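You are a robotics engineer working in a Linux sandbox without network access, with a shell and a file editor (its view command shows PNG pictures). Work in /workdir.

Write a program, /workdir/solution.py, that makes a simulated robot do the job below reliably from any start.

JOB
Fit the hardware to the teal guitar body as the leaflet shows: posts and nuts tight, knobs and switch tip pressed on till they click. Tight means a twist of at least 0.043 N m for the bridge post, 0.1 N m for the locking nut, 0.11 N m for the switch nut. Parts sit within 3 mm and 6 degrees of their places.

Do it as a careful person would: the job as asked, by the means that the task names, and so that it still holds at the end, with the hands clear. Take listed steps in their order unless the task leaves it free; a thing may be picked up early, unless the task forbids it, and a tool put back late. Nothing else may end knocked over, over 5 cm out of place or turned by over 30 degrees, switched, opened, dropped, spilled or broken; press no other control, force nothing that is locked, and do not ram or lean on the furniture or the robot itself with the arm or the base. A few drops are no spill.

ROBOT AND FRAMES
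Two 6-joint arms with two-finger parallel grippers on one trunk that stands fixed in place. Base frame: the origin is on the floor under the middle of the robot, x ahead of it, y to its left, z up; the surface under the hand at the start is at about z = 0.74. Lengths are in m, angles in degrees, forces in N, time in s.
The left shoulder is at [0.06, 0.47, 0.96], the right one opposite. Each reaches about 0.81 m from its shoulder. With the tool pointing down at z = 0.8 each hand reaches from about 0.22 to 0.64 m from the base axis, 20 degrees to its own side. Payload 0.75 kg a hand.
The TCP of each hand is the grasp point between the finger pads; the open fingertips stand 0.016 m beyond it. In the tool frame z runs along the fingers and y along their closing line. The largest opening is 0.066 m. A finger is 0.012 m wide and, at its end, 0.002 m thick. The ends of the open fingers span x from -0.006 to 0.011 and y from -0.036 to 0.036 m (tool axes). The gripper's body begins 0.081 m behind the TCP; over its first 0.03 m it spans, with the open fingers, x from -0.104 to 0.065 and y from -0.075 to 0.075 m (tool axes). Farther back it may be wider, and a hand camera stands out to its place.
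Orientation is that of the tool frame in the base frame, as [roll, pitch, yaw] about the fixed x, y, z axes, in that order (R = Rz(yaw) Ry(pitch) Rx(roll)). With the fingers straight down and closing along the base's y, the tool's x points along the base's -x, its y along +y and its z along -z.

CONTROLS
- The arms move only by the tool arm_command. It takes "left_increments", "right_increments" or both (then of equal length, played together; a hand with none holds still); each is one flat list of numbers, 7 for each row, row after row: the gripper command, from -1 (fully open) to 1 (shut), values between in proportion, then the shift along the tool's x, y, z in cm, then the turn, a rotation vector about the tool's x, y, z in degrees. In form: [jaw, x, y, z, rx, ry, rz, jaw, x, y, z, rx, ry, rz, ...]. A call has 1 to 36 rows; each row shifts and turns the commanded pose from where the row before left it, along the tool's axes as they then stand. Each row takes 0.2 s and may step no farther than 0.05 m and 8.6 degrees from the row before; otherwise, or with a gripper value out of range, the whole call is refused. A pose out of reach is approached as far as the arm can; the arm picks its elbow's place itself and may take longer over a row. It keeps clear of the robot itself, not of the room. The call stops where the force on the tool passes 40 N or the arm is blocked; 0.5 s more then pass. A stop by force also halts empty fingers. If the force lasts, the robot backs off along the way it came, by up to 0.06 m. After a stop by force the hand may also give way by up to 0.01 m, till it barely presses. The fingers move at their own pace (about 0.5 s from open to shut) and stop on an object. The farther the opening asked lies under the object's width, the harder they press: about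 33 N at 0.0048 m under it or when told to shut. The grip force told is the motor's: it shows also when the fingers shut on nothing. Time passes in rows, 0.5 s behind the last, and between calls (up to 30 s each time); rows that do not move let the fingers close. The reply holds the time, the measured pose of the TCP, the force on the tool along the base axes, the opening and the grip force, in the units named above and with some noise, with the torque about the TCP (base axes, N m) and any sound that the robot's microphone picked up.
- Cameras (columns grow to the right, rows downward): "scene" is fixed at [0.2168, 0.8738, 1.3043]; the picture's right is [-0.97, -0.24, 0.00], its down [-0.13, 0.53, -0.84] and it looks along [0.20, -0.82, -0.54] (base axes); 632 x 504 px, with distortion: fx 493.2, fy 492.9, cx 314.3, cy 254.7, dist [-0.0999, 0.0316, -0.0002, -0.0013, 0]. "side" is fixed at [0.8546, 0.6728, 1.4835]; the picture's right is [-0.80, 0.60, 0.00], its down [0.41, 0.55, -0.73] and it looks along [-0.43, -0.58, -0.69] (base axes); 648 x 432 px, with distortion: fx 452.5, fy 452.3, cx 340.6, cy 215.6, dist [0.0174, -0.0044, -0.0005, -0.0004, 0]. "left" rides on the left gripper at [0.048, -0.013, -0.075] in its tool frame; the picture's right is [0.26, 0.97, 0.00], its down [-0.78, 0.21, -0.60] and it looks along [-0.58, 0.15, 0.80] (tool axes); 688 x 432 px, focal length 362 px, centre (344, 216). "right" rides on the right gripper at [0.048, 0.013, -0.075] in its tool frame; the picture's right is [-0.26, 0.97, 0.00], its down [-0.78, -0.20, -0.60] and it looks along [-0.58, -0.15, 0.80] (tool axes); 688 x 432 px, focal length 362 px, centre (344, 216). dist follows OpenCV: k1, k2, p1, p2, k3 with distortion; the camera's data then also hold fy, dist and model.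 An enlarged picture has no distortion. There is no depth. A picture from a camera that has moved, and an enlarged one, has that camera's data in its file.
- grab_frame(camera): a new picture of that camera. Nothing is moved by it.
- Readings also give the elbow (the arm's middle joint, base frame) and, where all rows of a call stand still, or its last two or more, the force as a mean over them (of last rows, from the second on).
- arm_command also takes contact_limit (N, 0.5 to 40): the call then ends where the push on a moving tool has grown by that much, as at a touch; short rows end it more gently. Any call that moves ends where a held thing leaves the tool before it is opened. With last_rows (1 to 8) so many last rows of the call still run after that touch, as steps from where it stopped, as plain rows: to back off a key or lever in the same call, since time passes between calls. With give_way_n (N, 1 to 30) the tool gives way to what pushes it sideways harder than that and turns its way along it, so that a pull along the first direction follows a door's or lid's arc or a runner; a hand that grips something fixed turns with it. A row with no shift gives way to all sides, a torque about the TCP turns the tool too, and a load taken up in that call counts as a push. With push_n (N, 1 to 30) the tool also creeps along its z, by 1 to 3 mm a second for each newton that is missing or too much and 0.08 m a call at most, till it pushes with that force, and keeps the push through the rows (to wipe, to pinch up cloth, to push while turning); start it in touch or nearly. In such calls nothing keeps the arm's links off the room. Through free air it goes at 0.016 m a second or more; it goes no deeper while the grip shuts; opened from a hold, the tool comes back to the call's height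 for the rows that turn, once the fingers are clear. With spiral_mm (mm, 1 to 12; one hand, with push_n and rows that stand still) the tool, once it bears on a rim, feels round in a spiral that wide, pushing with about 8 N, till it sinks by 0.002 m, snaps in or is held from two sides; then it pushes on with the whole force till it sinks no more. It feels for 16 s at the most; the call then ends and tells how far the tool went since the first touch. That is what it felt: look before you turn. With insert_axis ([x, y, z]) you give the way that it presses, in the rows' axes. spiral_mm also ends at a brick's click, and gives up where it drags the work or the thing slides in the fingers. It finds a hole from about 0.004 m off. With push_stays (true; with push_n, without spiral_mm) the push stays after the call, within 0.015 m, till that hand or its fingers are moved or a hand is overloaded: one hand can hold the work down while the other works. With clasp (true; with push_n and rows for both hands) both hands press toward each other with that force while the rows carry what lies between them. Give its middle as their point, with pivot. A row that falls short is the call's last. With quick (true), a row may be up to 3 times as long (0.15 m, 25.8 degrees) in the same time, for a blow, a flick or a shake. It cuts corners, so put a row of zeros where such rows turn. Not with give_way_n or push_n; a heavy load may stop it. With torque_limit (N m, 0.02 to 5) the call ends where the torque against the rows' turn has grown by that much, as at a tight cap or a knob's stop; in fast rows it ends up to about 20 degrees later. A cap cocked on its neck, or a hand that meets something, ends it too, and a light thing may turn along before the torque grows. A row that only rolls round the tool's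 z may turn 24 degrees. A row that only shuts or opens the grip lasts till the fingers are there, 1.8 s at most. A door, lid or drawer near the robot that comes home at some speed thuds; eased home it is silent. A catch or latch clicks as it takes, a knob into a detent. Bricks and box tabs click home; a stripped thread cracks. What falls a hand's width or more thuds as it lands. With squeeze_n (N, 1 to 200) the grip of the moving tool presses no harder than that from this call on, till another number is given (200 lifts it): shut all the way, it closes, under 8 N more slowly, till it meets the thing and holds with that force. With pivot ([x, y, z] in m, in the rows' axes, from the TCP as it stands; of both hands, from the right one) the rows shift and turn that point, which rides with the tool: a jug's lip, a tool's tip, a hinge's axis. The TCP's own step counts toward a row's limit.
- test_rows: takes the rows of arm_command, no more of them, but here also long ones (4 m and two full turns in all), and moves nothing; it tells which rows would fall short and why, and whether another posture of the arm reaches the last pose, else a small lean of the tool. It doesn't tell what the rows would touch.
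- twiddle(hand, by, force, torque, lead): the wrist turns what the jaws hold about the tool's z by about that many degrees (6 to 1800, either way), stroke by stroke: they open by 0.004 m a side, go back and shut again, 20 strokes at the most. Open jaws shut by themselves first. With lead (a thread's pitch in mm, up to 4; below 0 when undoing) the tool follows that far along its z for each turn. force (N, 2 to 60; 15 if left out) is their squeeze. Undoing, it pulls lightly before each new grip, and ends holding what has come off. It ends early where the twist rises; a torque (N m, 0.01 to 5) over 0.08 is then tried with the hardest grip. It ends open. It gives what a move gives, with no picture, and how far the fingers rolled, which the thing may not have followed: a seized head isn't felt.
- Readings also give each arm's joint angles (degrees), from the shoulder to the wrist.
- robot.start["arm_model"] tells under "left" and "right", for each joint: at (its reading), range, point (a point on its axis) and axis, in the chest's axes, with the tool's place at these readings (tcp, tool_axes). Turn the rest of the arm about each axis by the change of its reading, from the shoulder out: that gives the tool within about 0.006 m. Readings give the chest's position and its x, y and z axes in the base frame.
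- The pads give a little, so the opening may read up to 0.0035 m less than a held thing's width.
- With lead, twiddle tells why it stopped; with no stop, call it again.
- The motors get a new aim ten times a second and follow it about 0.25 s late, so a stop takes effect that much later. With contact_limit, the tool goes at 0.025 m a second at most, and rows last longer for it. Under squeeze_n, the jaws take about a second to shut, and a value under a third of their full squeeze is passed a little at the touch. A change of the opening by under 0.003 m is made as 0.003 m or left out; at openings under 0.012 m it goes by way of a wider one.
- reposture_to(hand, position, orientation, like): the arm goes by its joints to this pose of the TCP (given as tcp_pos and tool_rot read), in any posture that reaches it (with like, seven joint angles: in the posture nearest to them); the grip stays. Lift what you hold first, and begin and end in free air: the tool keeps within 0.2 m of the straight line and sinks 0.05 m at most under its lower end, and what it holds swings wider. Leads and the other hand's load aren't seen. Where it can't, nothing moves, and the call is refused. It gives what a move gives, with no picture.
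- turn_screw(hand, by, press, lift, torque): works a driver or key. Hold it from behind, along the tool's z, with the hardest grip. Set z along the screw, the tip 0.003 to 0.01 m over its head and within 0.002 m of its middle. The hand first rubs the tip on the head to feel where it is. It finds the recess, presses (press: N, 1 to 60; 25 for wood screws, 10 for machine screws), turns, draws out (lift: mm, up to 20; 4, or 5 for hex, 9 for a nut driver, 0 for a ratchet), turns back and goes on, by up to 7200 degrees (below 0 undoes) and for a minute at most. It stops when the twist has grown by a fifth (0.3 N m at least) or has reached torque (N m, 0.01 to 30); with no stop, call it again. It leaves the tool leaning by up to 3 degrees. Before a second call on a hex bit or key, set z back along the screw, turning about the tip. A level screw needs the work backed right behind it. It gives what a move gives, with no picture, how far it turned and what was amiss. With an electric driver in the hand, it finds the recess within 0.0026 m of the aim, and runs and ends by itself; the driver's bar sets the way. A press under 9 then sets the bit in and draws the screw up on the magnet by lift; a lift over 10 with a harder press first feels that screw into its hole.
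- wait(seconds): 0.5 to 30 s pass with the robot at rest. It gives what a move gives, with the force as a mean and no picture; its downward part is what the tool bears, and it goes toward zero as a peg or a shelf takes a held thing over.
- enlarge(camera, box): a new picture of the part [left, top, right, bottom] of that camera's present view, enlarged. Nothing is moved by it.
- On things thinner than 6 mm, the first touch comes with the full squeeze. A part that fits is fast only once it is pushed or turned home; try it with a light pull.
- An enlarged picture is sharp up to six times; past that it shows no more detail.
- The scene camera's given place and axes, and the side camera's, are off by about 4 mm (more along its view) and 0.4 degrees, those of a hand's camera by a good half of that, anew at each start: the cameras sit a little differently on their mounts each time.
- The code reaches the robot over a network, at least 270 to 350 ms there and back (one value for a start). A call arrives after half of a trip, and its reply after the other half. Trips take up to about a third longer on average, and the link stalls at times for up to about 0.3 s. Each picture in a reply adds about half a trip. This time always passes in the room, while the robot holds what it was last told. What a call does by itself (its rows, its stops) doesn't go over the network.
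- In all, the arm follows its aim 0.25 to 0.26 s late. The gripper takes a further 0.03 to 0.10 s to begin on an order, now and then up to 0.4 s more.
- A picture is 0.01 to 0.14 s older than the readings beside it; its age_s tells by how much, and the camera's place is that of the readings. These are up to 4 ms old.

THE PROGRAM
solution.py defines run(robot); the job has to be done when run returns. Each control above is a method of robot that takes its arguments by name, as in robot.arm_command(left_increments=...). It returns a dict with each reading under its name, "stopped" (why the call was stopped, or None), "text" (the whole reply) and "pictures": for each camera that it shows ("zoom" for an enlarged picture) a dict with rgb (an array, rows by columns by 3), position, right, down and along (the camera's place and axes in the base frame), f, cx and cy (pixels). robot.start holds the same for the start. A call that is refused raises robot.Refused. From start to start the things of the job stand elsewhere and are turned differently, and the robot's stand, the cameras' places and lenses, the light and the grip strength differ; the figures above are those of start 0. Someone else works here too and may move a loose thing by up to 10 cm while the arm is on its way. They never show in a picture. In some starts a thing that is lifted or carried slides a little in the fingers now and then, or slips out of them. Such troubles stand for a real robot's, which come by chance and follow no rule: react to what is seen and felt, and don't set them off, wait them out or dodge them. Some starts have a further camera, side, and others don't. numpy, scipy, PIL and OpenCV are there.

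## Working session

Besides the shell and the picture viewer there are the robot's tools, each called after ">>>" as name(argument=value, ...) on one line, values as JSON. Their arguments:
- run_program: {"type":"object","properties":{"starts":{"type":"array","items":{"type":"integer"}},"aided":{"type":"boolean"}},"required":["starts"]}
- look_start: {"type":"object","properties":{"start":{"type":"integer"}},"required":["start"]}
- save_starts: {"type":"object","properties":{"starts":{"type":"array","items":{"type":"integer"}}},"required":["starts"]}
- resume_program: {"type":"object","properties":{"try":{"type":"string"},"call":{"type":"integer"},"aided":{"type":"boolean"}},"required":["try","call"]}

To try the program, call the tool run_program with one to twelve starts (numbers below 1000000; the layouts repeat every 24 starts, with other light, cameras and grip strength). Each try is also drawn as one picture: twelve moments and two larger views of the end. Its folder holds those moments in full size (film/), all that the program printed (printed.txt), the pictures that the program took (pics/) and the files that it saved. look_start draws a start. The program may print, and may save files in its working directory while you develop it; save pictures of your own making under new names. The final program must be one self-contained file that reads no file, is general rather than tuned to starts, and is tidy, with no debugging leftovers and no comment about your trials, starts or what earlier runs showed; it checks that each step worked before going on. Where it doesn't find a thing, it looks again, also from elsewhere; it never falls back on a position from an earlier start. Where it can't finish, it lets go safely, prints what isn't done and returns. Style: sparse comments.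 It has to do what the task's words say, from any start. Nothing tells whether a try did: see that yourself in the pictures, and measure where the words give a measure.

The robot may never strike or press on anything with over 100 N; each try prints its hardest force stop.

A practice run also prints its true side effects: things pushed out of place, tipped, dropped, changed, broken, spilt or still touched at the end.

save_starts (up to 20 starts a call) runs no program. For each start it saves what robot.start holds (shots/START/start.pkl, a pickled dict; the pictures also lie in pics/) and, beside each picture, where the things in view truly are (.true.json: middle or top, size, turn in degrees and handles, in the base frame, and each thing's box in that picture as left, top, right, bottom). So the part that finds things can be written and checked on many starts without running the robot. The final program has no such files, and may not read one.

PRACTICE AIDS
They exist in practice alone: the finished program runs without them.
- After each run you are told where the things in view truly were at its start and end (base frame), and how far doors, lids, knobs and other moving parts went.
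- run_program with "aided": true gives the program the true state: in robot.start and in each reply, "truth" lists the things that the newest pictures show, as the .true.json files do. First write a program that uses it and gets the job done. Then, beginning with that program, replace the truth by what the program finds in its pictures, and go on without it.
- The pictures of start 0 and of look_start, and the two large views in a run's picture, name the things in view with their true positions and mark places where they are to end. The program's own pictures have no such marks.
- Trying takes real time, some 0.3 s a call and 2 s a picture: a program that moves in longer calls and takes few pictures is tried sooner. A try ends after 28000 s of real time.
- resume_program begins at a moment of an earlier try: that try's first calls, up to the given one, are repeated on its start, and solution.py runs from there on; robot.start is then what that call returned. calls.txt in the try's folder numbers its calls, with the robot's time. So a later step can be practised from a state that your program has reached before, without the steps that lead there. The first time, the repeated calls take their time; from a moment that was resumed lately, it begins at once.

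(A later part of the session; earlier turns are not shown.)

View /workdir/pics/t.png

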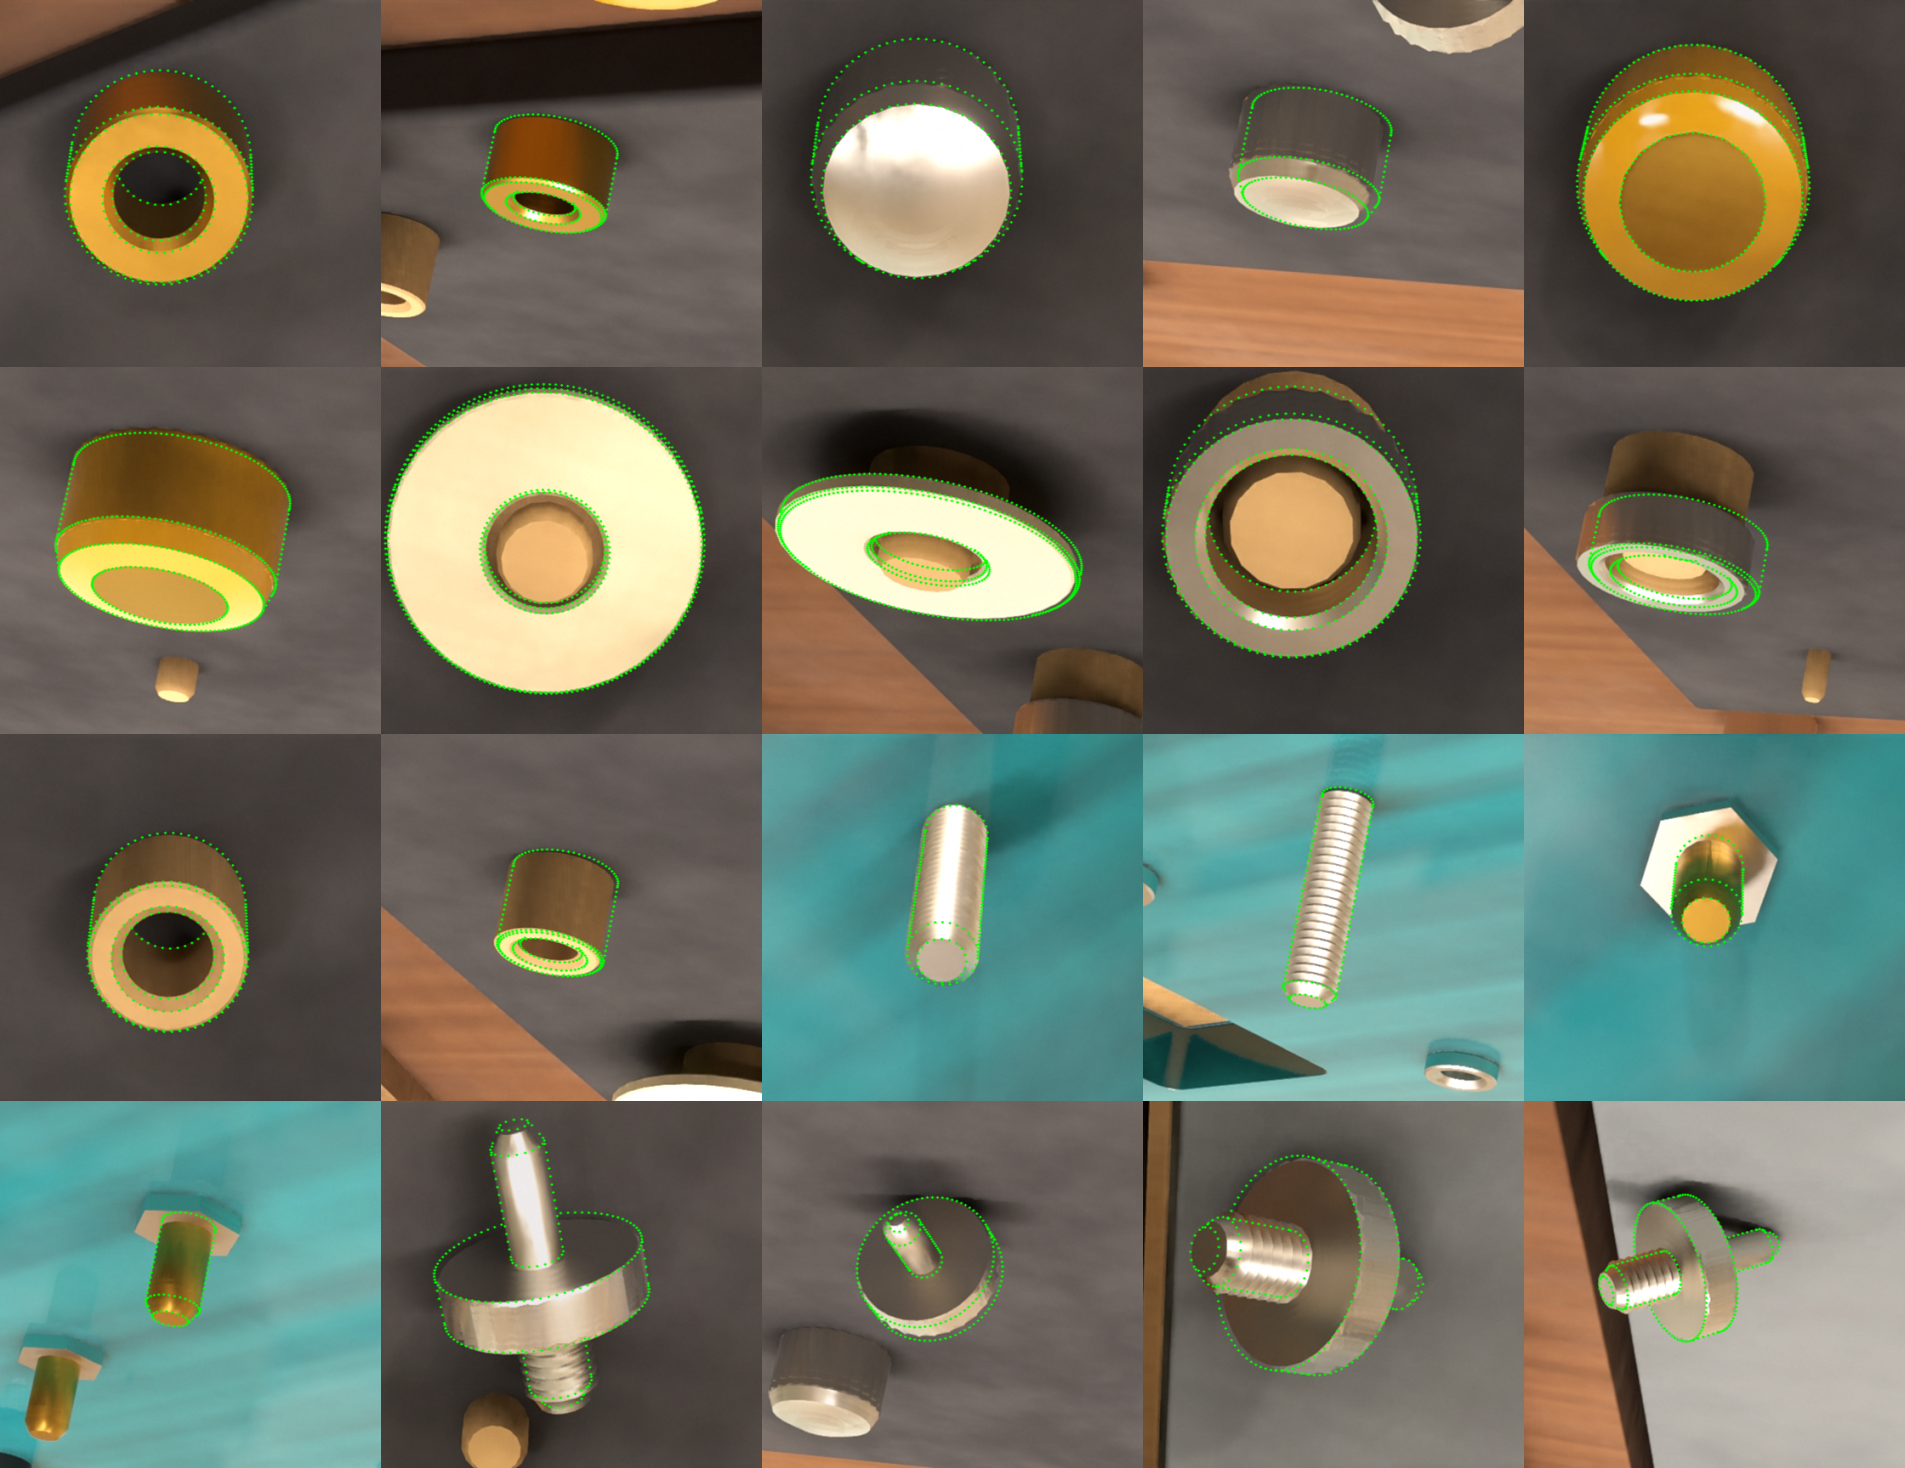

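```bash
cd /workdir; ls; wc -l src/* dev/*; cat src/p1_core.py
```

```text
a.txt
dev
pics
runs
shots
solution.py
src
start0
  305 src/p1_core.py
  184 src/p2_vision.py
   18 src/p3_models.py
   87 dev/ba.py
   47 dev/base0.py
  209 dev/core.py
   23 dev/devrun.py
   18 dev/e1.py
   43 dev/e2.py
   32 dev/e3.py
   20 dev/e4.py
   46 dev/fiterr.py
   56 dev/kin.py
   13 dev/mont.py
   47 dev/off.py
   27 dev/ortho.py
 1175 total
"""Fits the hardware to the teal guitar body in the order of the leaflet."""
import cv2
import numpy as np
from scipy.spatial.transform import Rotation

MM = 0.001
UP = np.array([0., 0., 1.])
JOINTS = [0, 1, 3, 4, 5, 6]
WIDE = 0.066
rad, deg, norm = np.radians, np.degrees, np.linalg.norm


class Trouble(Exception):
    """A step did not work and may be tried again."""


# ---------------------------------------------------------------- geometry

def unit(v):
    v = np.asarray(v, float)
    return v / np.maximum(norm(v, axis=-1, keepdims=True), 1e-12)


def turn(v):
    return Rotation.from_rotvec(v).as_matrix()


def rotvec(R):
    return Rotation.from_matrix(R).as_rotvec()


def about(k, angle):
    c, s = np.cos(angle), np.sin(angle)
    i, j = (k + 1) % 3, (k + 2) % 3
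    R = np.zeros(np.shape(angle) + (3, 3))
    R[..., k, k], R[..., i, i], R[..., j, j], R[..., j, i], R[..., i, j] = 1, c, c, s, -s
    return R


def flip(R):
    return np.swapaxes(R, -1, -2)


def apply(R, v):
    return (R @ np.asarray(v, float)[..., None])[..., 0]


def square(M):
    U, _, V = np.linalg.svd(M)
    return U @ V


def heading(a):
    return np.array([np.cos(rad(a)), np.sin(rad(a)), 0.])


def bearing(v):
    return deg(np.arctan2(v[..., 1], v[..., 0]))


def wrap(a):
    return (a + 180) % 360 - 180


def angle_between(a, b):
    return deg(np.arccos(np.clip(np.sum(unit(a) * unit(b), -1), -1, 1)))


def hand_axes(yaw=0., lean=0., roll=0.):
    """Fingers down and swung forward by lean, the camera looking toward the bearing yaw."""
    return about(2, rad(yaw)) @ about(0, rad(roll)) @ about(1, rad(180 - np.asarray(lean, float)))


class Pose:
    def __init__(self, p=(0, 0, 0), R=np.eye(3)):
        self.p, self.R = np.array(p, float), np.array(R, float)

    def __matmul__(self, other):
        if isinstance(other, Pose):
            return Pose(self.p + apply(self.R, other.p), self.R @ other.R)
        return self.p + apply(self.R, other)

    def __add__(self, shift):
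        return Pose(self.p + shift, self.R)

    def __getitem__(self, i):
        shape = np.broadcast_shapes(self.p.shape[:-1], self.R.shape[:-2])
        return Pose(np.broadcast_to(self.p, shape + (3,))[i], np.broadcast_to(self.R, shape + (3, 3))[i])

    @property
    def inv(self):
        return Pose(-apply(flip(self.R), self.p), flip(self.R))

    @property
    def axis(self):
        return self.R[..., 2]

    def turned(self, R, point):
        return Pose(point + apply(R, self.p - point), R @ self.R)


# ---------------------------------------------------------------- pictures

class Picture:
    def __init__(self, rgb, f, centre, pose):
        self.rgb, self.f, self.c, self.pose = rgb, f, np.array(centre, float), pose
        self.fingers, self.levels = [], {}

    def project(self, X):
        c = (np.asarray(X) - self.pose.p) @ self.pose.R
        return c[..., :2] / np.maximum(c[..., 2:], 1e-4) * self.f + self.c

    def ray(self, uv):
        uv = (np.asarray(uv, float) - self.c) / self.f
        return np.concatenate([uv, np.ones_like(uv[..., :1])], -1) @ self.pose.R.T

    def on_level(self, uv, z):
        d = self.ray(uv)
        return self.pose.p + d * (z - self.pose.p[2]) / np.minimum(d[..., 2:], -1e-3)

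    def grain(self, X):
        """Size of a pixel at X."""
        return max((X - self.pose.p) @ self.pose.axis, 0.02) / self.f

    def free(self):
        """Mask of what the fingers leave in view."""
        if 'free' not in self.levels:
            mask = np.zeros(self.rgb.shape[:2], np.uint8)
            mask[2:-2, 2:-2] = 1
            for corners in self.fingers:
                uv = np.clip(corners[:, :2] / np.maximum(corners[:, 2:], 5 * MM) * self.f + self.c, -3e4, 3e4)
                cv2.fillConvexPoly(mask, cv2.convexHull(uv.astype(np.int32)), 0)
            self.levels['free'] = mask
        return self.levels['free']

    def sees(self, X):
        uv = np.round(self.project(X)).astype(int)
        h, w = self.rgb.shape[:2]
        return self.free()[np.clip(uv[..., 1], 0, h - 1), np.clip(uv[..., 0], 0, w - 1)] > 0

    def shrunk(self, factor):
        """A smaller copy that carries its colour gradients."""
        key = max(0, int(round(2 * np.log2(factor))))
        if key not in self.levels:
            s = 2 ** (-key / 2)
            blurred = cv2.GaussianBlur(self.rgb.astype(np.float32), (0, 0), 0.8 / s)
            size = (int(self.rgb.shape[1] * s), int(self.rgb.shape[0] * s))
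            small = Picture(cv2.warpAffine(blurred, np.array([[s, 0, 0], [0, s, 0]]), size), self.f * s, self.c * s, self.pose)
            small.fingers = self.fingers
            gx, gy = (cv2.Sobel(small.rgb, cv2.CV_32F, *d, scale=1 / 8) for d in ((1, 0), (0, 1)))
            small.tensor = np.dstack([(gx * gx).mean(2), (gx * gy).mean(2), (gy * gy).mean(2)])
            self.levels[key] = small
        return self.levels[key]


# ---------------------------------------------------------------- arms

class Arm:
    LOW = rad([-120, -60, 22, -140, 14, -167])
    HIGH = rad([120, 66, 150, 140, 122, 167])

    def __init__(self, bot, side):
        self.bot, self.side, self.sign = bot, side, 1 if side == 'right' else -1
        start = bot.robot.start
        model = start['arm_model'][side]
        points, q = np.array(model['point']), rad(model['at'])[JOINTS]
        self.shoulder = points[1] + start['chest position']
        upper = points[3] - points[1]
        self.links = norm(upper), norm(points[5] - points[3]), norm(model['tcp'] - points[5])
        self.crank = np.arctan2(upper @ heading(deg(self.sign * q[0])), upper[2]) - q[1]
        tool = Pose(np.add(model['tcp'], start['chest position']), square(np.array(model['tool_axes']).T))
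        self.lens = tool.inv @ camera_pose(start['pictures'][side])
        self.offset, self.mount = np.zeros(6), np.zeros(6)
        self.sag = np.zeros(6)
        self.jaw, self.held = -1., None
        self.read(start)
        self.aim = self.q.copy()

    def skeleton(self, q):
        swing = about(2, self.sign * q[..., 0])
        elbow = self.shoulder + self.links[0] * (swing @ about(1, q[..., 1] + self.crank))[..., 2]
        R = swing @ about(1, q[..., 1] + q[..., 2])
        wrist = elbow + self.links[1] * R[..., 2]
        R = R @ about(2, self.sign * q[..., 3]) @ about(1, q[..., 4]) @ about(2, self.sign * q[..., 5])
        return elbow, wrist, Pose(wrist + self.links[2] * R[..., 2], R)

    def forward(self, q):
        return self.skeleton(np.asarray(q))[2]

    def inverse(self, pose):
        a, b, c = self.links
        w = pose.p - c * pose.axis - self.shoulder
        swing, d = np.arctan2(w[..., 1], w[..., 0]), norm(w, axis=-1)
        bend = np.arccos(np.clip((d * d - a * a - b * b) / (2 * a * b), -1, 1))
        lift = np.arccos(w[..., 2] / d) - np.arctan2(b * np.sin(bend), a + b * np.cos(bend))
        M = flip(about(2, swing) @ about(1, lift + bend)) @ pose.R
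        return np.stack([self.sign * swing, lift - self.crank, bend + self.crank,
                         self.sign * np.arctan2(M[..., 1, 2], M[..., 0, 2]), np.arccos(np.clip(M[..., 2, 2], -1, 1)),
                         self.sign * np.arctan2(M[..., 2, 1], -M[..., 2, 0])], -1)

    def tool(self, q=None):
        """Where the tool truly is at these readings."""
        return self.forward((self.q if q is None else q) + self.offset)

    def solve(self, pose):
        return self.inverse(pose) - self.offset

    def room(self, q):
        """Degrees to the nearest joint limit."""
        return deg(np.minimum(q - self.LOW, self.HIGH - q).min(-1))

    def eye(self):
        return Pose(self.lens.p + self.mount[:3], turn(self.mount[3:]) @ self.lens.R)

    def jacobian(self, q):
        here, there = self.forward(q), self.forward(q + 1e-5 * np.eye(6))
        return np.c_[there.p - here.p, rotvec(there.R @ here.R.T)].T / 1e-5

    def read(self, reply):
        s = self.side
        q = rad(reply[s + '_joint angles'])[JOINTS]
        pose = self.forward(q)
        seen = Rotation.from_euler('xyz', reply[s + '_tool_rot'], degrees=True).as_matrix()
        weight = np.array([8, 8, 8, 1, 1, 1.])
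        miss = np.r_[reply[s + '_tcp_pos'] - pose.p, rotvec(seen @ pose.R.T)]
        A = np.vstack([self.jacobian(q) * weight[:, None], np.eye(6)])
        self.q = q + np.linalg.lstsq(A, np.r_[miss * weight, np.zeros(6)], rcond=None)[0]
        self.opening, self.squeeze = reply[s + '_opening'], reply[s + '_grip_force']
        self.force = np.array(reply.get(s + '_mean force', reply[s + '_contact_force']))
        self.torque = np.array(reply[s + '_torque'])

    def rows(self, path, quick=False):
        """Tool increments along a list of joint aims; a number in the list sets the jaw's opening."""
        rows, reach = [], 2.9 if quick else 0.96
        for q in path:
            if np.ndim(q) == 0:
                self.jaw = float(np.clip(1 - 2 * q / WIDE, -1, 1))
                continue
            whole = self.forward(self.aim).inv @ self.forward(q)
            n = int(1.1 * max(norm(whole.p) / 0.05, deg(norm(rotvec(whole.R))) / 8.6) / reach) + 1
            poses = self.forward(np.linspace(self.aim, q, n + 1))
            steps = poses[:-1].inv @ poses[1:]
            rows += np.c_[np.full(n, self.jaw), steps.p * 100, deg(rotvec(steps.R))].tolist()
            self.aim = np.array(q)
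        return rows

    def play(self, path, **options):
        return self.bot.play({self: path}, **options)

    def look(self, at=None, half=0.):
        """A picture from the hand camera, enlarged to half a height of half round the point at."""
        if at is None:
            data = self.bot.call('grab_frame', camera=self.side)['pictures'][self.side]
        else:
            c = (self.tool() @ self.eye()).inv @ at
            c[2] = max(c[2], 0.03)
            h = np.clip(half * 362 / c[2], 36, 215)
            w = h * 688 / 432
            u, v = np.clip(344 + 362 * c[0] / c[2], w, 688 - w), np.clip(216 + 362 * c[1] / c[2], h, 432 - h)
            box = [float(x) for x in (u - w, v - h, u + w, v + h)]
            data = self.bot.call('enlarge', camera=self.side, box=box)['pictures']['zoom']
        self.q = self.inverse(camera_pose(data) @ self.lens.inv)
        picture = Picture(data['rgb'], data['f'], (data['cx'] - 0.5, data['cy'] - 0.5), None)
        picture.arm, picture.q, picture.opening = self, self.q.copy(), self.opening
        return self.place_picture(picture)

    def place_picture(self, picture):
        picture.tool = self.tool(picture.q)
        picture.pose, picture.levels = picture.tool @ self.eye(), {}
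        picture.fingers = [self.eye().inv @ corners for corners in finger_hulls(picture.opening)]
        return picture


def camera_pose(data):
    return Pose(data['position'], square(np.array([data['right'], data['down'], data['along']]).T))


class Bot:
    def __init__(self, robot):
        self.robot = robot
        self.left, self.right = self.arms = Arm(self, 'left'), Arm(self, 'right')

    def call(self, name, **arguments):
        reply = getattr(self.robot, name)(**arguments)
        if 'clock' in reply:
            for arm in self.arms:
                arm.read(reply)
                moved = arm.side + '_increments' in arguments or arguments.get('hand') == arm.side
                if moved and (reply['stopped'] or name != 'arm_command' or arm.side + ' hand out of reach' in reply['text']):
                    arm.aim = arm.q.copy()
        return reply

    def play(self, paths, **options):
        rows = {arm: arm.rows(path, options.get('quick', False)) for arm, path in paths.items()}
        n = max(map(len, rows.values()))
        for arm, own in rows.items():
            own += [[arm.jaw] + [0.] * 6] * (n - len(own))
        for i in range(0, n, 36):
            chunk = {arm.side + '_increments': np.ravel(own[i:i + 36]).tolist() for arm, own in rows.items()}
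            reply = self.call('arm_command', **chunk, **options)
            if reply['stopped'] or 'out of reach' in reply['text']:
                for arm, own in rows.items():
                    arm.jaw = own[min(i + 35, n - 1)][0]
                break
        return reply
```

```bash
cd /workdir; cat src/p2_vision.py src/p3_models.py; cat dev/off.py dev/devrun.py
```

```text
# ---------------------------------------------------------------- edge models

class Turned:
    """A solid of revolution, from its outline of (radius, height) in mm, walked with the inside on the left."""

    def __init__(self, outline, faint=()):
        self.outline = np.array(outline, float) * MM
        self.faint = faint
        self.radius, self.height = self.outline.max(0)
        self.solid = np.zeros((600, 250), np.uint8)
        cv2.fillPoly(self.solid, [np.round(self.outline * 1e4 + [10, 100]).astype(np.int32)], 1)
        self.solid[:, :11] = self.solid[:, 11:12]
        self.solid = cv2.erode(self.solid, np.ones((3, 3), np.uint8))

    def edges(self, eye, step):
        """Points and tangents of the creases and silhouettes that show from eye."""
        points, tangents = [], []
        for i, ((r, z), (r1, z1)) in enumerate(zip(self.outline, np.roll(self.outline, -1, 0))):
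            if r > 0 and i not in self.faint:
                a = np.linspace(0, 2 * np.pi, max(8, int(2 * np.pi * r / step)), endpoint=False)
                points.append(np.c_[r * np.cos(a), r * np.sin(a), np.full(len(a), z)])
                tangents.append(np.c_[-np.sin(a), np.cos(a), 0 * a])
            if z1 - z > 0.9 * MM and r > 0:
                c = (r + (r1 - r) / (z1 - z) * (eye[2] - z)) / max(norm(eye[:2]), 1e-6)
                n = max(1, int(np.hypot(r1 - r, z1 - z) / step))
                for side in (-1, 1) if abs(c) < 1 else ():
                    out = heading(bearing(eye) + side * deg(np.arccos(c)))
                    foot, along = out * r + UP * z, out * (r1 - r) + UP * (z1 - z)
                    points.append(foot + along * (np.arange(n)[:, None] + 0.5) / n)
                    tangents.append(np.tile(unit(along), (n, 1)))
        points, tangents = np.vstack(points), np.vstack(tangents)
        seen = ~self.hides(points, eye)
        return points[seen], tangents[seen]

    def hides(self, points, eye):
        march = np.r_[0.2, 0.4, 0.7, np.arange(1, 36, 0.7)] * MM
        X = points[:, None] + unit(eye - points)[:, None] * march[:, None]
        r = np.clip(np.hypot(X[..., 0], X[..., 1]) * 1e4 + 10.5, 0, 249).astype(int)
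        return self.solid[np.clip(X[..., 2] * 1e4 + 100.5, 0, 599).astype(int), r].any(1)


class Drawn:
    """Closed curves that show from above, each an array of points in mm."""

    def __init__(self, *curves):
        self.curves = [np.array(c, float) * MM for c in curves]
        self.cache = {}

    def edges(self, eye, step):
        if step not in self.cache:
            points, tangents = [], []
            for curve in self.curves:
                closed = np.vstack([curve, curve[:1]])
                run = np.r_[0, np.cumsum(norm(np.diff(closed, axis=0), axis=1))]
                n = max(6, int(run[-1] / step))
                s = (np.arange(n) + 0.5) * run[-1] / n
                i = np.searchsorted(run, s) - 1
                along = unit(closed[i + 1] - closed[i])
                points.append(closed[i] + along * (s - run[i])[:, None])
                tangents.append(along)
            self.cache[step] = np.vstack(points), np.vstack(tangents)
        return self.cache[step]


class Group:
    def __init__(self, *members):
        self.members = [(shape, np.array(at, float) * MM) for shape, at in members]

    def edges(self, eye, step):
        found = [(shape.edges(eye - at, step), at) for shape, at in self.members]
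        return np.vstack([e[0] + at for e, at in found]), np.vstack([e[1] for e, at in found])


def circle(x, y, z, r):
    a = np.linspace(0, 2 * np.pi, 32, endpoint=False)
    return np.c_[x + r * np.cos(a), y + r * np.sin(a), 0 * a + z]


def oblong(x, y, z, length, width, corner):
    a = rad(np.arange(4)[:, None] * 90 + np.linspace(0, 90, 9)).ravel()
    sx, sy = np.repeat([1, -1, -1, 1], 9), np.repeat([1, 1, -1, -1], 9)
    points = np.c_[x + sx * (length / 2 - corner) + corner * np.cos(a), y + sy * (width / 2 - corner) + corner * np.sin(a), 0 * a + z]
    return points[norm(points - np.roll(points, 1, 0), axis=1) > 1e-6]


# ---------------------------------------------------------------- fitting

def edge_strength(tensor, nx, ny):
    across = tensor[..., 0] * nx * nx + 2 * tensor[..., 1] * nx * ny + tensor[..., 2] * ny * ny
    along = tensor[..., 0] + tensor[..., 2] - across
    return np.maximum(np.sqrt(np.maximum(across, 0)) - 1.5 * np.sqrt(np.maximum(along, 0)), 0)


def saturate(strength):
    return strength ** 2 / (strength ** 2 + 5.)


def outline_in(picture, shape, pose, step):
    """The model's edge points in the room and in the picture, with their normals there."""
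    points, tangents = shape.edges(pose.inv @ picture.pose.p, step)
    X = pose @ points
    uv = picture.project(X)
    t = unit(picture.project(X + tangents @ pose.R.T * 1e-4) - uv)
    return X, uv, np.c_[t[:, 1], -t[:, 0]]


def probe(picture, shape, pose, slack, step):
    """Seeks the nearest picture edge across each model edge; gives its distance and how well it matches."""
    small = picture.shrunk(slack / 1.6 / picture.grain(pose.p))
    X, uv, n = outline_in(small, shape, pose, step)
    seen = small.sees(X)
    X, uv, n = X[seen], uv[seen], n[seen]
    if len(X) < 6:
        return None
    grain = (X - small.pose.p) @ small.pose.axis / small.f
    spread = max(slack / np.median(grain), 0.7)
    offsets = np.linspace(-3, 3, 19) * spread
    taps = (uv[:, None] + n[:, None] * offsets[:, None]).astype(np.float32)
    s = edge_strength(cv2.remap(small.tensor, taps, None, cv2.INTER_LINEAR), n[:, :1], n[:, 1:])
    a, b, c = s[:, :-2], s[:, 1:-1], s[:, 2:]
    d = offsets[1:-1] + spread / 3 * np.clip(0.5 * (a - c) / np.minimum(a - 2 * b + c, -1e-6), -0.5, 0.5)
    match = saturate(b) * ((b >= a) & (b >= c)) * np.exp(-0.5 * (d / spread) ** 2)
    i = np.arange(len(X)), match.argmax(1)
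    across = n @ small.pose.R[:, :2].T
    rays = X - small.pose.p
    slope = across - small.pose.axis * (np.sum(across * rays, 1) / (rays @ small.pose.axis))[:, None]
    return X, slope, d[i] * grain, match[i], seen.mean()


def freedom(*ways):
    """Rows of (shift, turn) that a fit may use, each scaled to one standard deviation."""
    return np.array([np.r_[way * size, 0, 0, 0] if kind == 'shift' else np.r_[0, 0, 0, way * rad(size)]
                     for kind, way, size in ((k, np.array(w, float), s) for k, w, s in ways)])


def level_freedom(shift=0.01, height=0., yaw=0.):
    return freedom(('shift', (1, 0, 0), shift), ('shift', (0, 1, 0), shift), ('shift', UP, height), ('turn', UP, yaw))


def fit(pictures, shape, pose, ways, slacks=(0.8, 0.5, 0.3, 0.2, 0.15), step=0.6 * MM, pivot=None):
    """Refines a pose against the pictures; gives it with the share of its edges that match and that show."""
    start, x = pose, np.zeros(len(ways))
    pivot = start.p if pivot is None else pivot
    for slack in [*slacks, slacks[-1]]:
        found = [f for f in (probe(p, shape, pose, slack * MM, step) for p in pictures) if f]
        if not found:
            return start, 0., 0.
        X, slope, d, match = (np.concatenate([f[k] for f in found]) for k in range(4))
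        A = np.c_[slope, np.cross(X - pivot - (x @ ways)[:3], slope)] @ ways.T
        dx = np.zeros(len(ways))
        for _ in range(3):
            w = match / (1 + ((d - A @ dx) / (0.6 * slack * MM)) ** 2) / (2 * slack * MM) ** 2
            dx = np.linalg.solve(A.T * w @ A + np.eye(len(ways)), A.T @ (w * d) - x)
        x += dx
        move = x @ ways
        pose = start.turned(turn(move[3:]), pivot) + move[:3]
    return pose, float(match.mean()), float(np.mean([f[4] for f in found]))


def responses(small):
    if 'responses' not in small.levels:
        maps = [saturate(edge_strength(small.tensor, np.cos(a), np.sin(a))) for a in np.arange(12) * np.pi / 12]
        clutter = cv2.blur(np.mean(maps, 0).astype(np.float32), (7, 7))
        free = small.free() > 0
        small.levels['responses'] = [np.pad(np.where(free, m - clutter, 0.12).astype(np.float32), 400, constant_values=0.05) for m in maps]
    return small.levels['responses']


def slide(picture, shape, pose, reach, grain=0.45 * MM, step=1. * MM):
    """Slides the model's picture about by up to reach; gives the best score and the pose on the same level."""
    small = picture.shrunk(grain / picture.grain(pose.p))
    X, uv, n = outline_in(small, shape, pose, step)
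    r = int(min(reach / small.grain(pose.p), 150)) + 1
    maps, total = responses(small), np.zeros((2 * r + 1, 2 * r + 1), np.float32)
    kinds = np.round(np.arctan2(n[:, 1], n[:, 0]) * 12 / np.pi).astype(int) % 12
    corners = np.clip(np.round(uv).astype(int) + 400 - r, 0, np.array(maps[0].shape[::-1]) - 2 * r - 1)
    for k, (u, v) in zip(kinds, corners):
        total += maps[k][v:v + 2 * r + 1, u:u + 2 * r + 1]
    _, best, _, at = cv2.minMaxLoc(total)
    middle = X.mean(0)
    moved = small.on_level(small.project(middle) + at - r, middle[2])
    return best / len(X), pose + (moved - middle)


# ---------------------------------------------------------------- shapes

def finger_hulls(opening):
    return []


POST = Turned([(0, 0), (1.6, 0), (2.5, 1.3), (2.5, 8), (8, 8), (8, 12), (2, 12), (2, 20.5), (1.1, 22), (0, 22)])
SPACER = Turned([(4.2, 0), (7, 0), (7, 7.6), (6.6, 8), (4.2, 8), (3.5, 7.3), (3.5, 0.7)])
NUT = Turned([(4.2, 0), (7.9, 0), (7.9, 8.3), (7, 10.3), (0, 11.5), (0, 8), (3.3, 8), (3.3, 0.8)])
KNOB = Turned([(4.2, 0), (12.4, 0), (12.4, 10), (11.5, 12.7), (7.6, 13.6), (0, 13.6), (0, 9), (3.3, 9), (3.3, 0.8)])
WASHER = Turned([(6.5, 0), (17, 0), (17, 1.5), (16.7, 1.8), (6.9, 1.8), (6.5, 1.4)])
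SWITCH_NUT = Turned([(7, 0), (9.4, 0), (9.4, 5.7), (9.1, 6), (7, 6), (6.3, 5.3), (6.3, 0.7)])
SOCKET = Turned([(3.5, 0), (6, 0), (6, 9.8), (5.8, 10), (4.2, 10), (3.5, 9.3)])
STUD = Turned([(0, 0), (2.9, 0), (2.9, 23.3), (2, 24.5), (0, 24.5)])
POT = Turned([(0, 2), (3, 2), (3, 12), (2, 13.5), (0, 13.5)])
TIP = Turned([(2.4, 0), (4.2, 0), (4.2, 9), (4.6, 12), (4.4, 14.5), (3, 16), (0, 16), (0, 8), (1.8, 8), (1.8, .6)])
import sys,pickle,glob,cv2,time,numpy as np
np.set_printoptions(precision=2,suppress=True,linewidth=200)
for f in sorted(glob.glob('/workdir/src/p*.py')): exec(compile(open(f).read(),f,'exec'))
class Fake: pass
def fakebot(n):
    r=Fake(); r.start=pickle.load(open(f'/workdir/shots/{n}/start.pkl','rb')); return Bot(r)
def shots(run,only=None):
    out=[]
    for i,s in enumerate(pickle.load(open(run+'/shots.pkl','rb'))):
        if only and not any(o in s['name'] for o in only): continue
        f=glob.glob('%s/s%03d_*'%(run,i))[0]
        p=Picture(cv2.imread(f)[:,:,::-1].copy(),s['f'],s['c'],Pose(s['p'],s['R'])); p.i=i
        p.__dict__.update({k:v for k,v in s.items() if k not in('p','R','tool')})
        if 'tool' in s:
            p.tool=Pose(*s['tool']); p.fingers=[(p.pose.inv@p.tool)@c for c in finger_hulls(p.opening)]
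        out.append(p)
    return out
def draw(pic,shape=None,pose=None,im=None,col=(0,255,0),step=.6e-3,text=None):
    if im is None: im=np.ascontiguousarray(pic.rgb[:,:,::-1]).astype(np.uint8)
    if shape is not None:
        for u in outline_in(pic,shape,pose,step)[1]:
            if abs(u).max()<3000: cv2.circle(im,(int(u[0]*16),int(u[1]*16)),14,col,-1,cv2.LINE_AA,4)
    if text: cv2.putText(im,text,(125,20),0,.6,(0,255,255),2)
    return im
def grid(ims,cols,s=1,crop=0,out='/workdir/pics/t.png'):
    ims=[i[:,crop:i.shape[1]-crop] for i in ims]
    if s!=1: ims=[cv2.resize(i,None,fx=s,fy=s,interpolation=cv2.INTER_AREA) for i in ims]
    h=max(i.shape[0] for i in ims); w=max(i.shape[1] for i in ims)
    ims=[np.pad(i,((0,h-i.shape[0]),(0,w-i.shape[1]),(0,0))) for i in ims]
    while len(ims)%cols: ims.append(ims[0]*0)
    cv2.imwrite(out,np.vstack([np.hstack(ims[i:i+cols]) for i in range(0,len(ims),cols)]))
def rect(pic,O,a,b,ea,eb,k=16,step=2):
    xs=np.arange(-ea,ea,1/k); ys=np.arange(eb[1],eb[0],-1/k)
    P=O+xs[None,:,None]*a/1000+ys[:,None,None]*b/1000
    im=cv2.remap(pic.rgb[:,:,::-1],pic.project(P).astype(np.float32),None,cv2.INTER_LINEAR); g=im.copy()
    for x in range(-int(ea//step)*step,int(ea)+1,step):
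        u=int((x+ea)*k); cv2.line(g,(u,0),(u,len(ys)),(0,255,0) if x%(5*step) else (0,0,255)); cv2.putText(im,str(x),(u-5,10),0,.33,(255,255,0))
    for y in range(-int(-eb[0]//step)*step,int(eb[1])+1,step):
        v=int((eb[1]-y)*k); cv2.line(g,(0,v),(len(xs),v),(0,255,0) if y%(5*step) else (0,0,255)); cv2.putText(im,str(y),(0,v+3),0,.33,(255,255,0))
    im=cv2.addWeighted(im,.8,g,.2,0); cv2.putText(im,getattr(pic,'name',''),(30,len(ys)-5),0,.5,(0,255,255)); return im
def tri(pics,uvs):
    A=np.zeros((3,3));b=np.zeros(3)
    for p,uv in zip(pics,uvs):
        d=unit(p.ray(uv)); M=np.eye(3)-np.outer(d,d); A+=M;b+=M@p.pose.p
    return np.linalg.solve(A,b)
def side(pic,O,ea=12,eb=(-6,20),**k):
    d=unit((O-pic.pose.p)*[1,1,0]); return rect(pic,np.array(O),np.cross(d,UP),UP,ea,eb,**k)

CAL = {18: ([0.23,0.35,-0.19,0.05,0.00,-2.76,1.92,-0.90,0.45,-0.06,-0.17,0.08],[0.26,0.06,0.08,-1.54,0.74,0.15,5.41,1.06,-2.84,0.08,0.02,0.01])}
OUT = open('out.txt', 'w')
SHOTS = []
def say(*a):
    print(*a, file=OUT, flush=True)
def setcal(b, n):
    for arm, c in zip(b.arms, CAL[n]):
        arm.offset = rad(c[:6]); arm.mount = np.r_[np.array(c[6:9]) / 1000, rad(c[9:])]
def keep(name, pic, **kw):
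    cv2.imwrite('s%03d_%s.png' % (len(SHOTS), name), pic.rgb[:, :, ::-1])
    SHOTS.append(dict(name=name, p=pic.p, R=pic.R, f=pic.f, c=pic.c, q=getattr(pic, 'q', None), side=pic.arm.side if pic.arm else None, opening=getattr(pic, 'opening', None), **kw))
def jgo(arm, p, R, seed=None, **kw):
    q = arm.solve(p, R, seed)
    if q is None:
        say('unreachable', p); return None
    n = int(deg(np.abs(q - arm.aim).max()) / 6) + 1
    return arm.play([arm.aim + (q - arm.aim) * (i + 1) / n for i in range(n)] + [q], **kw)
def run(robot):
    try:
        main(Bot(robot))
    finally:
        pickle.dump(LOG, open('log.pkl', 'wb')); pickle.dump(SHOTS, open('shots.pkl', 'wb'))
```

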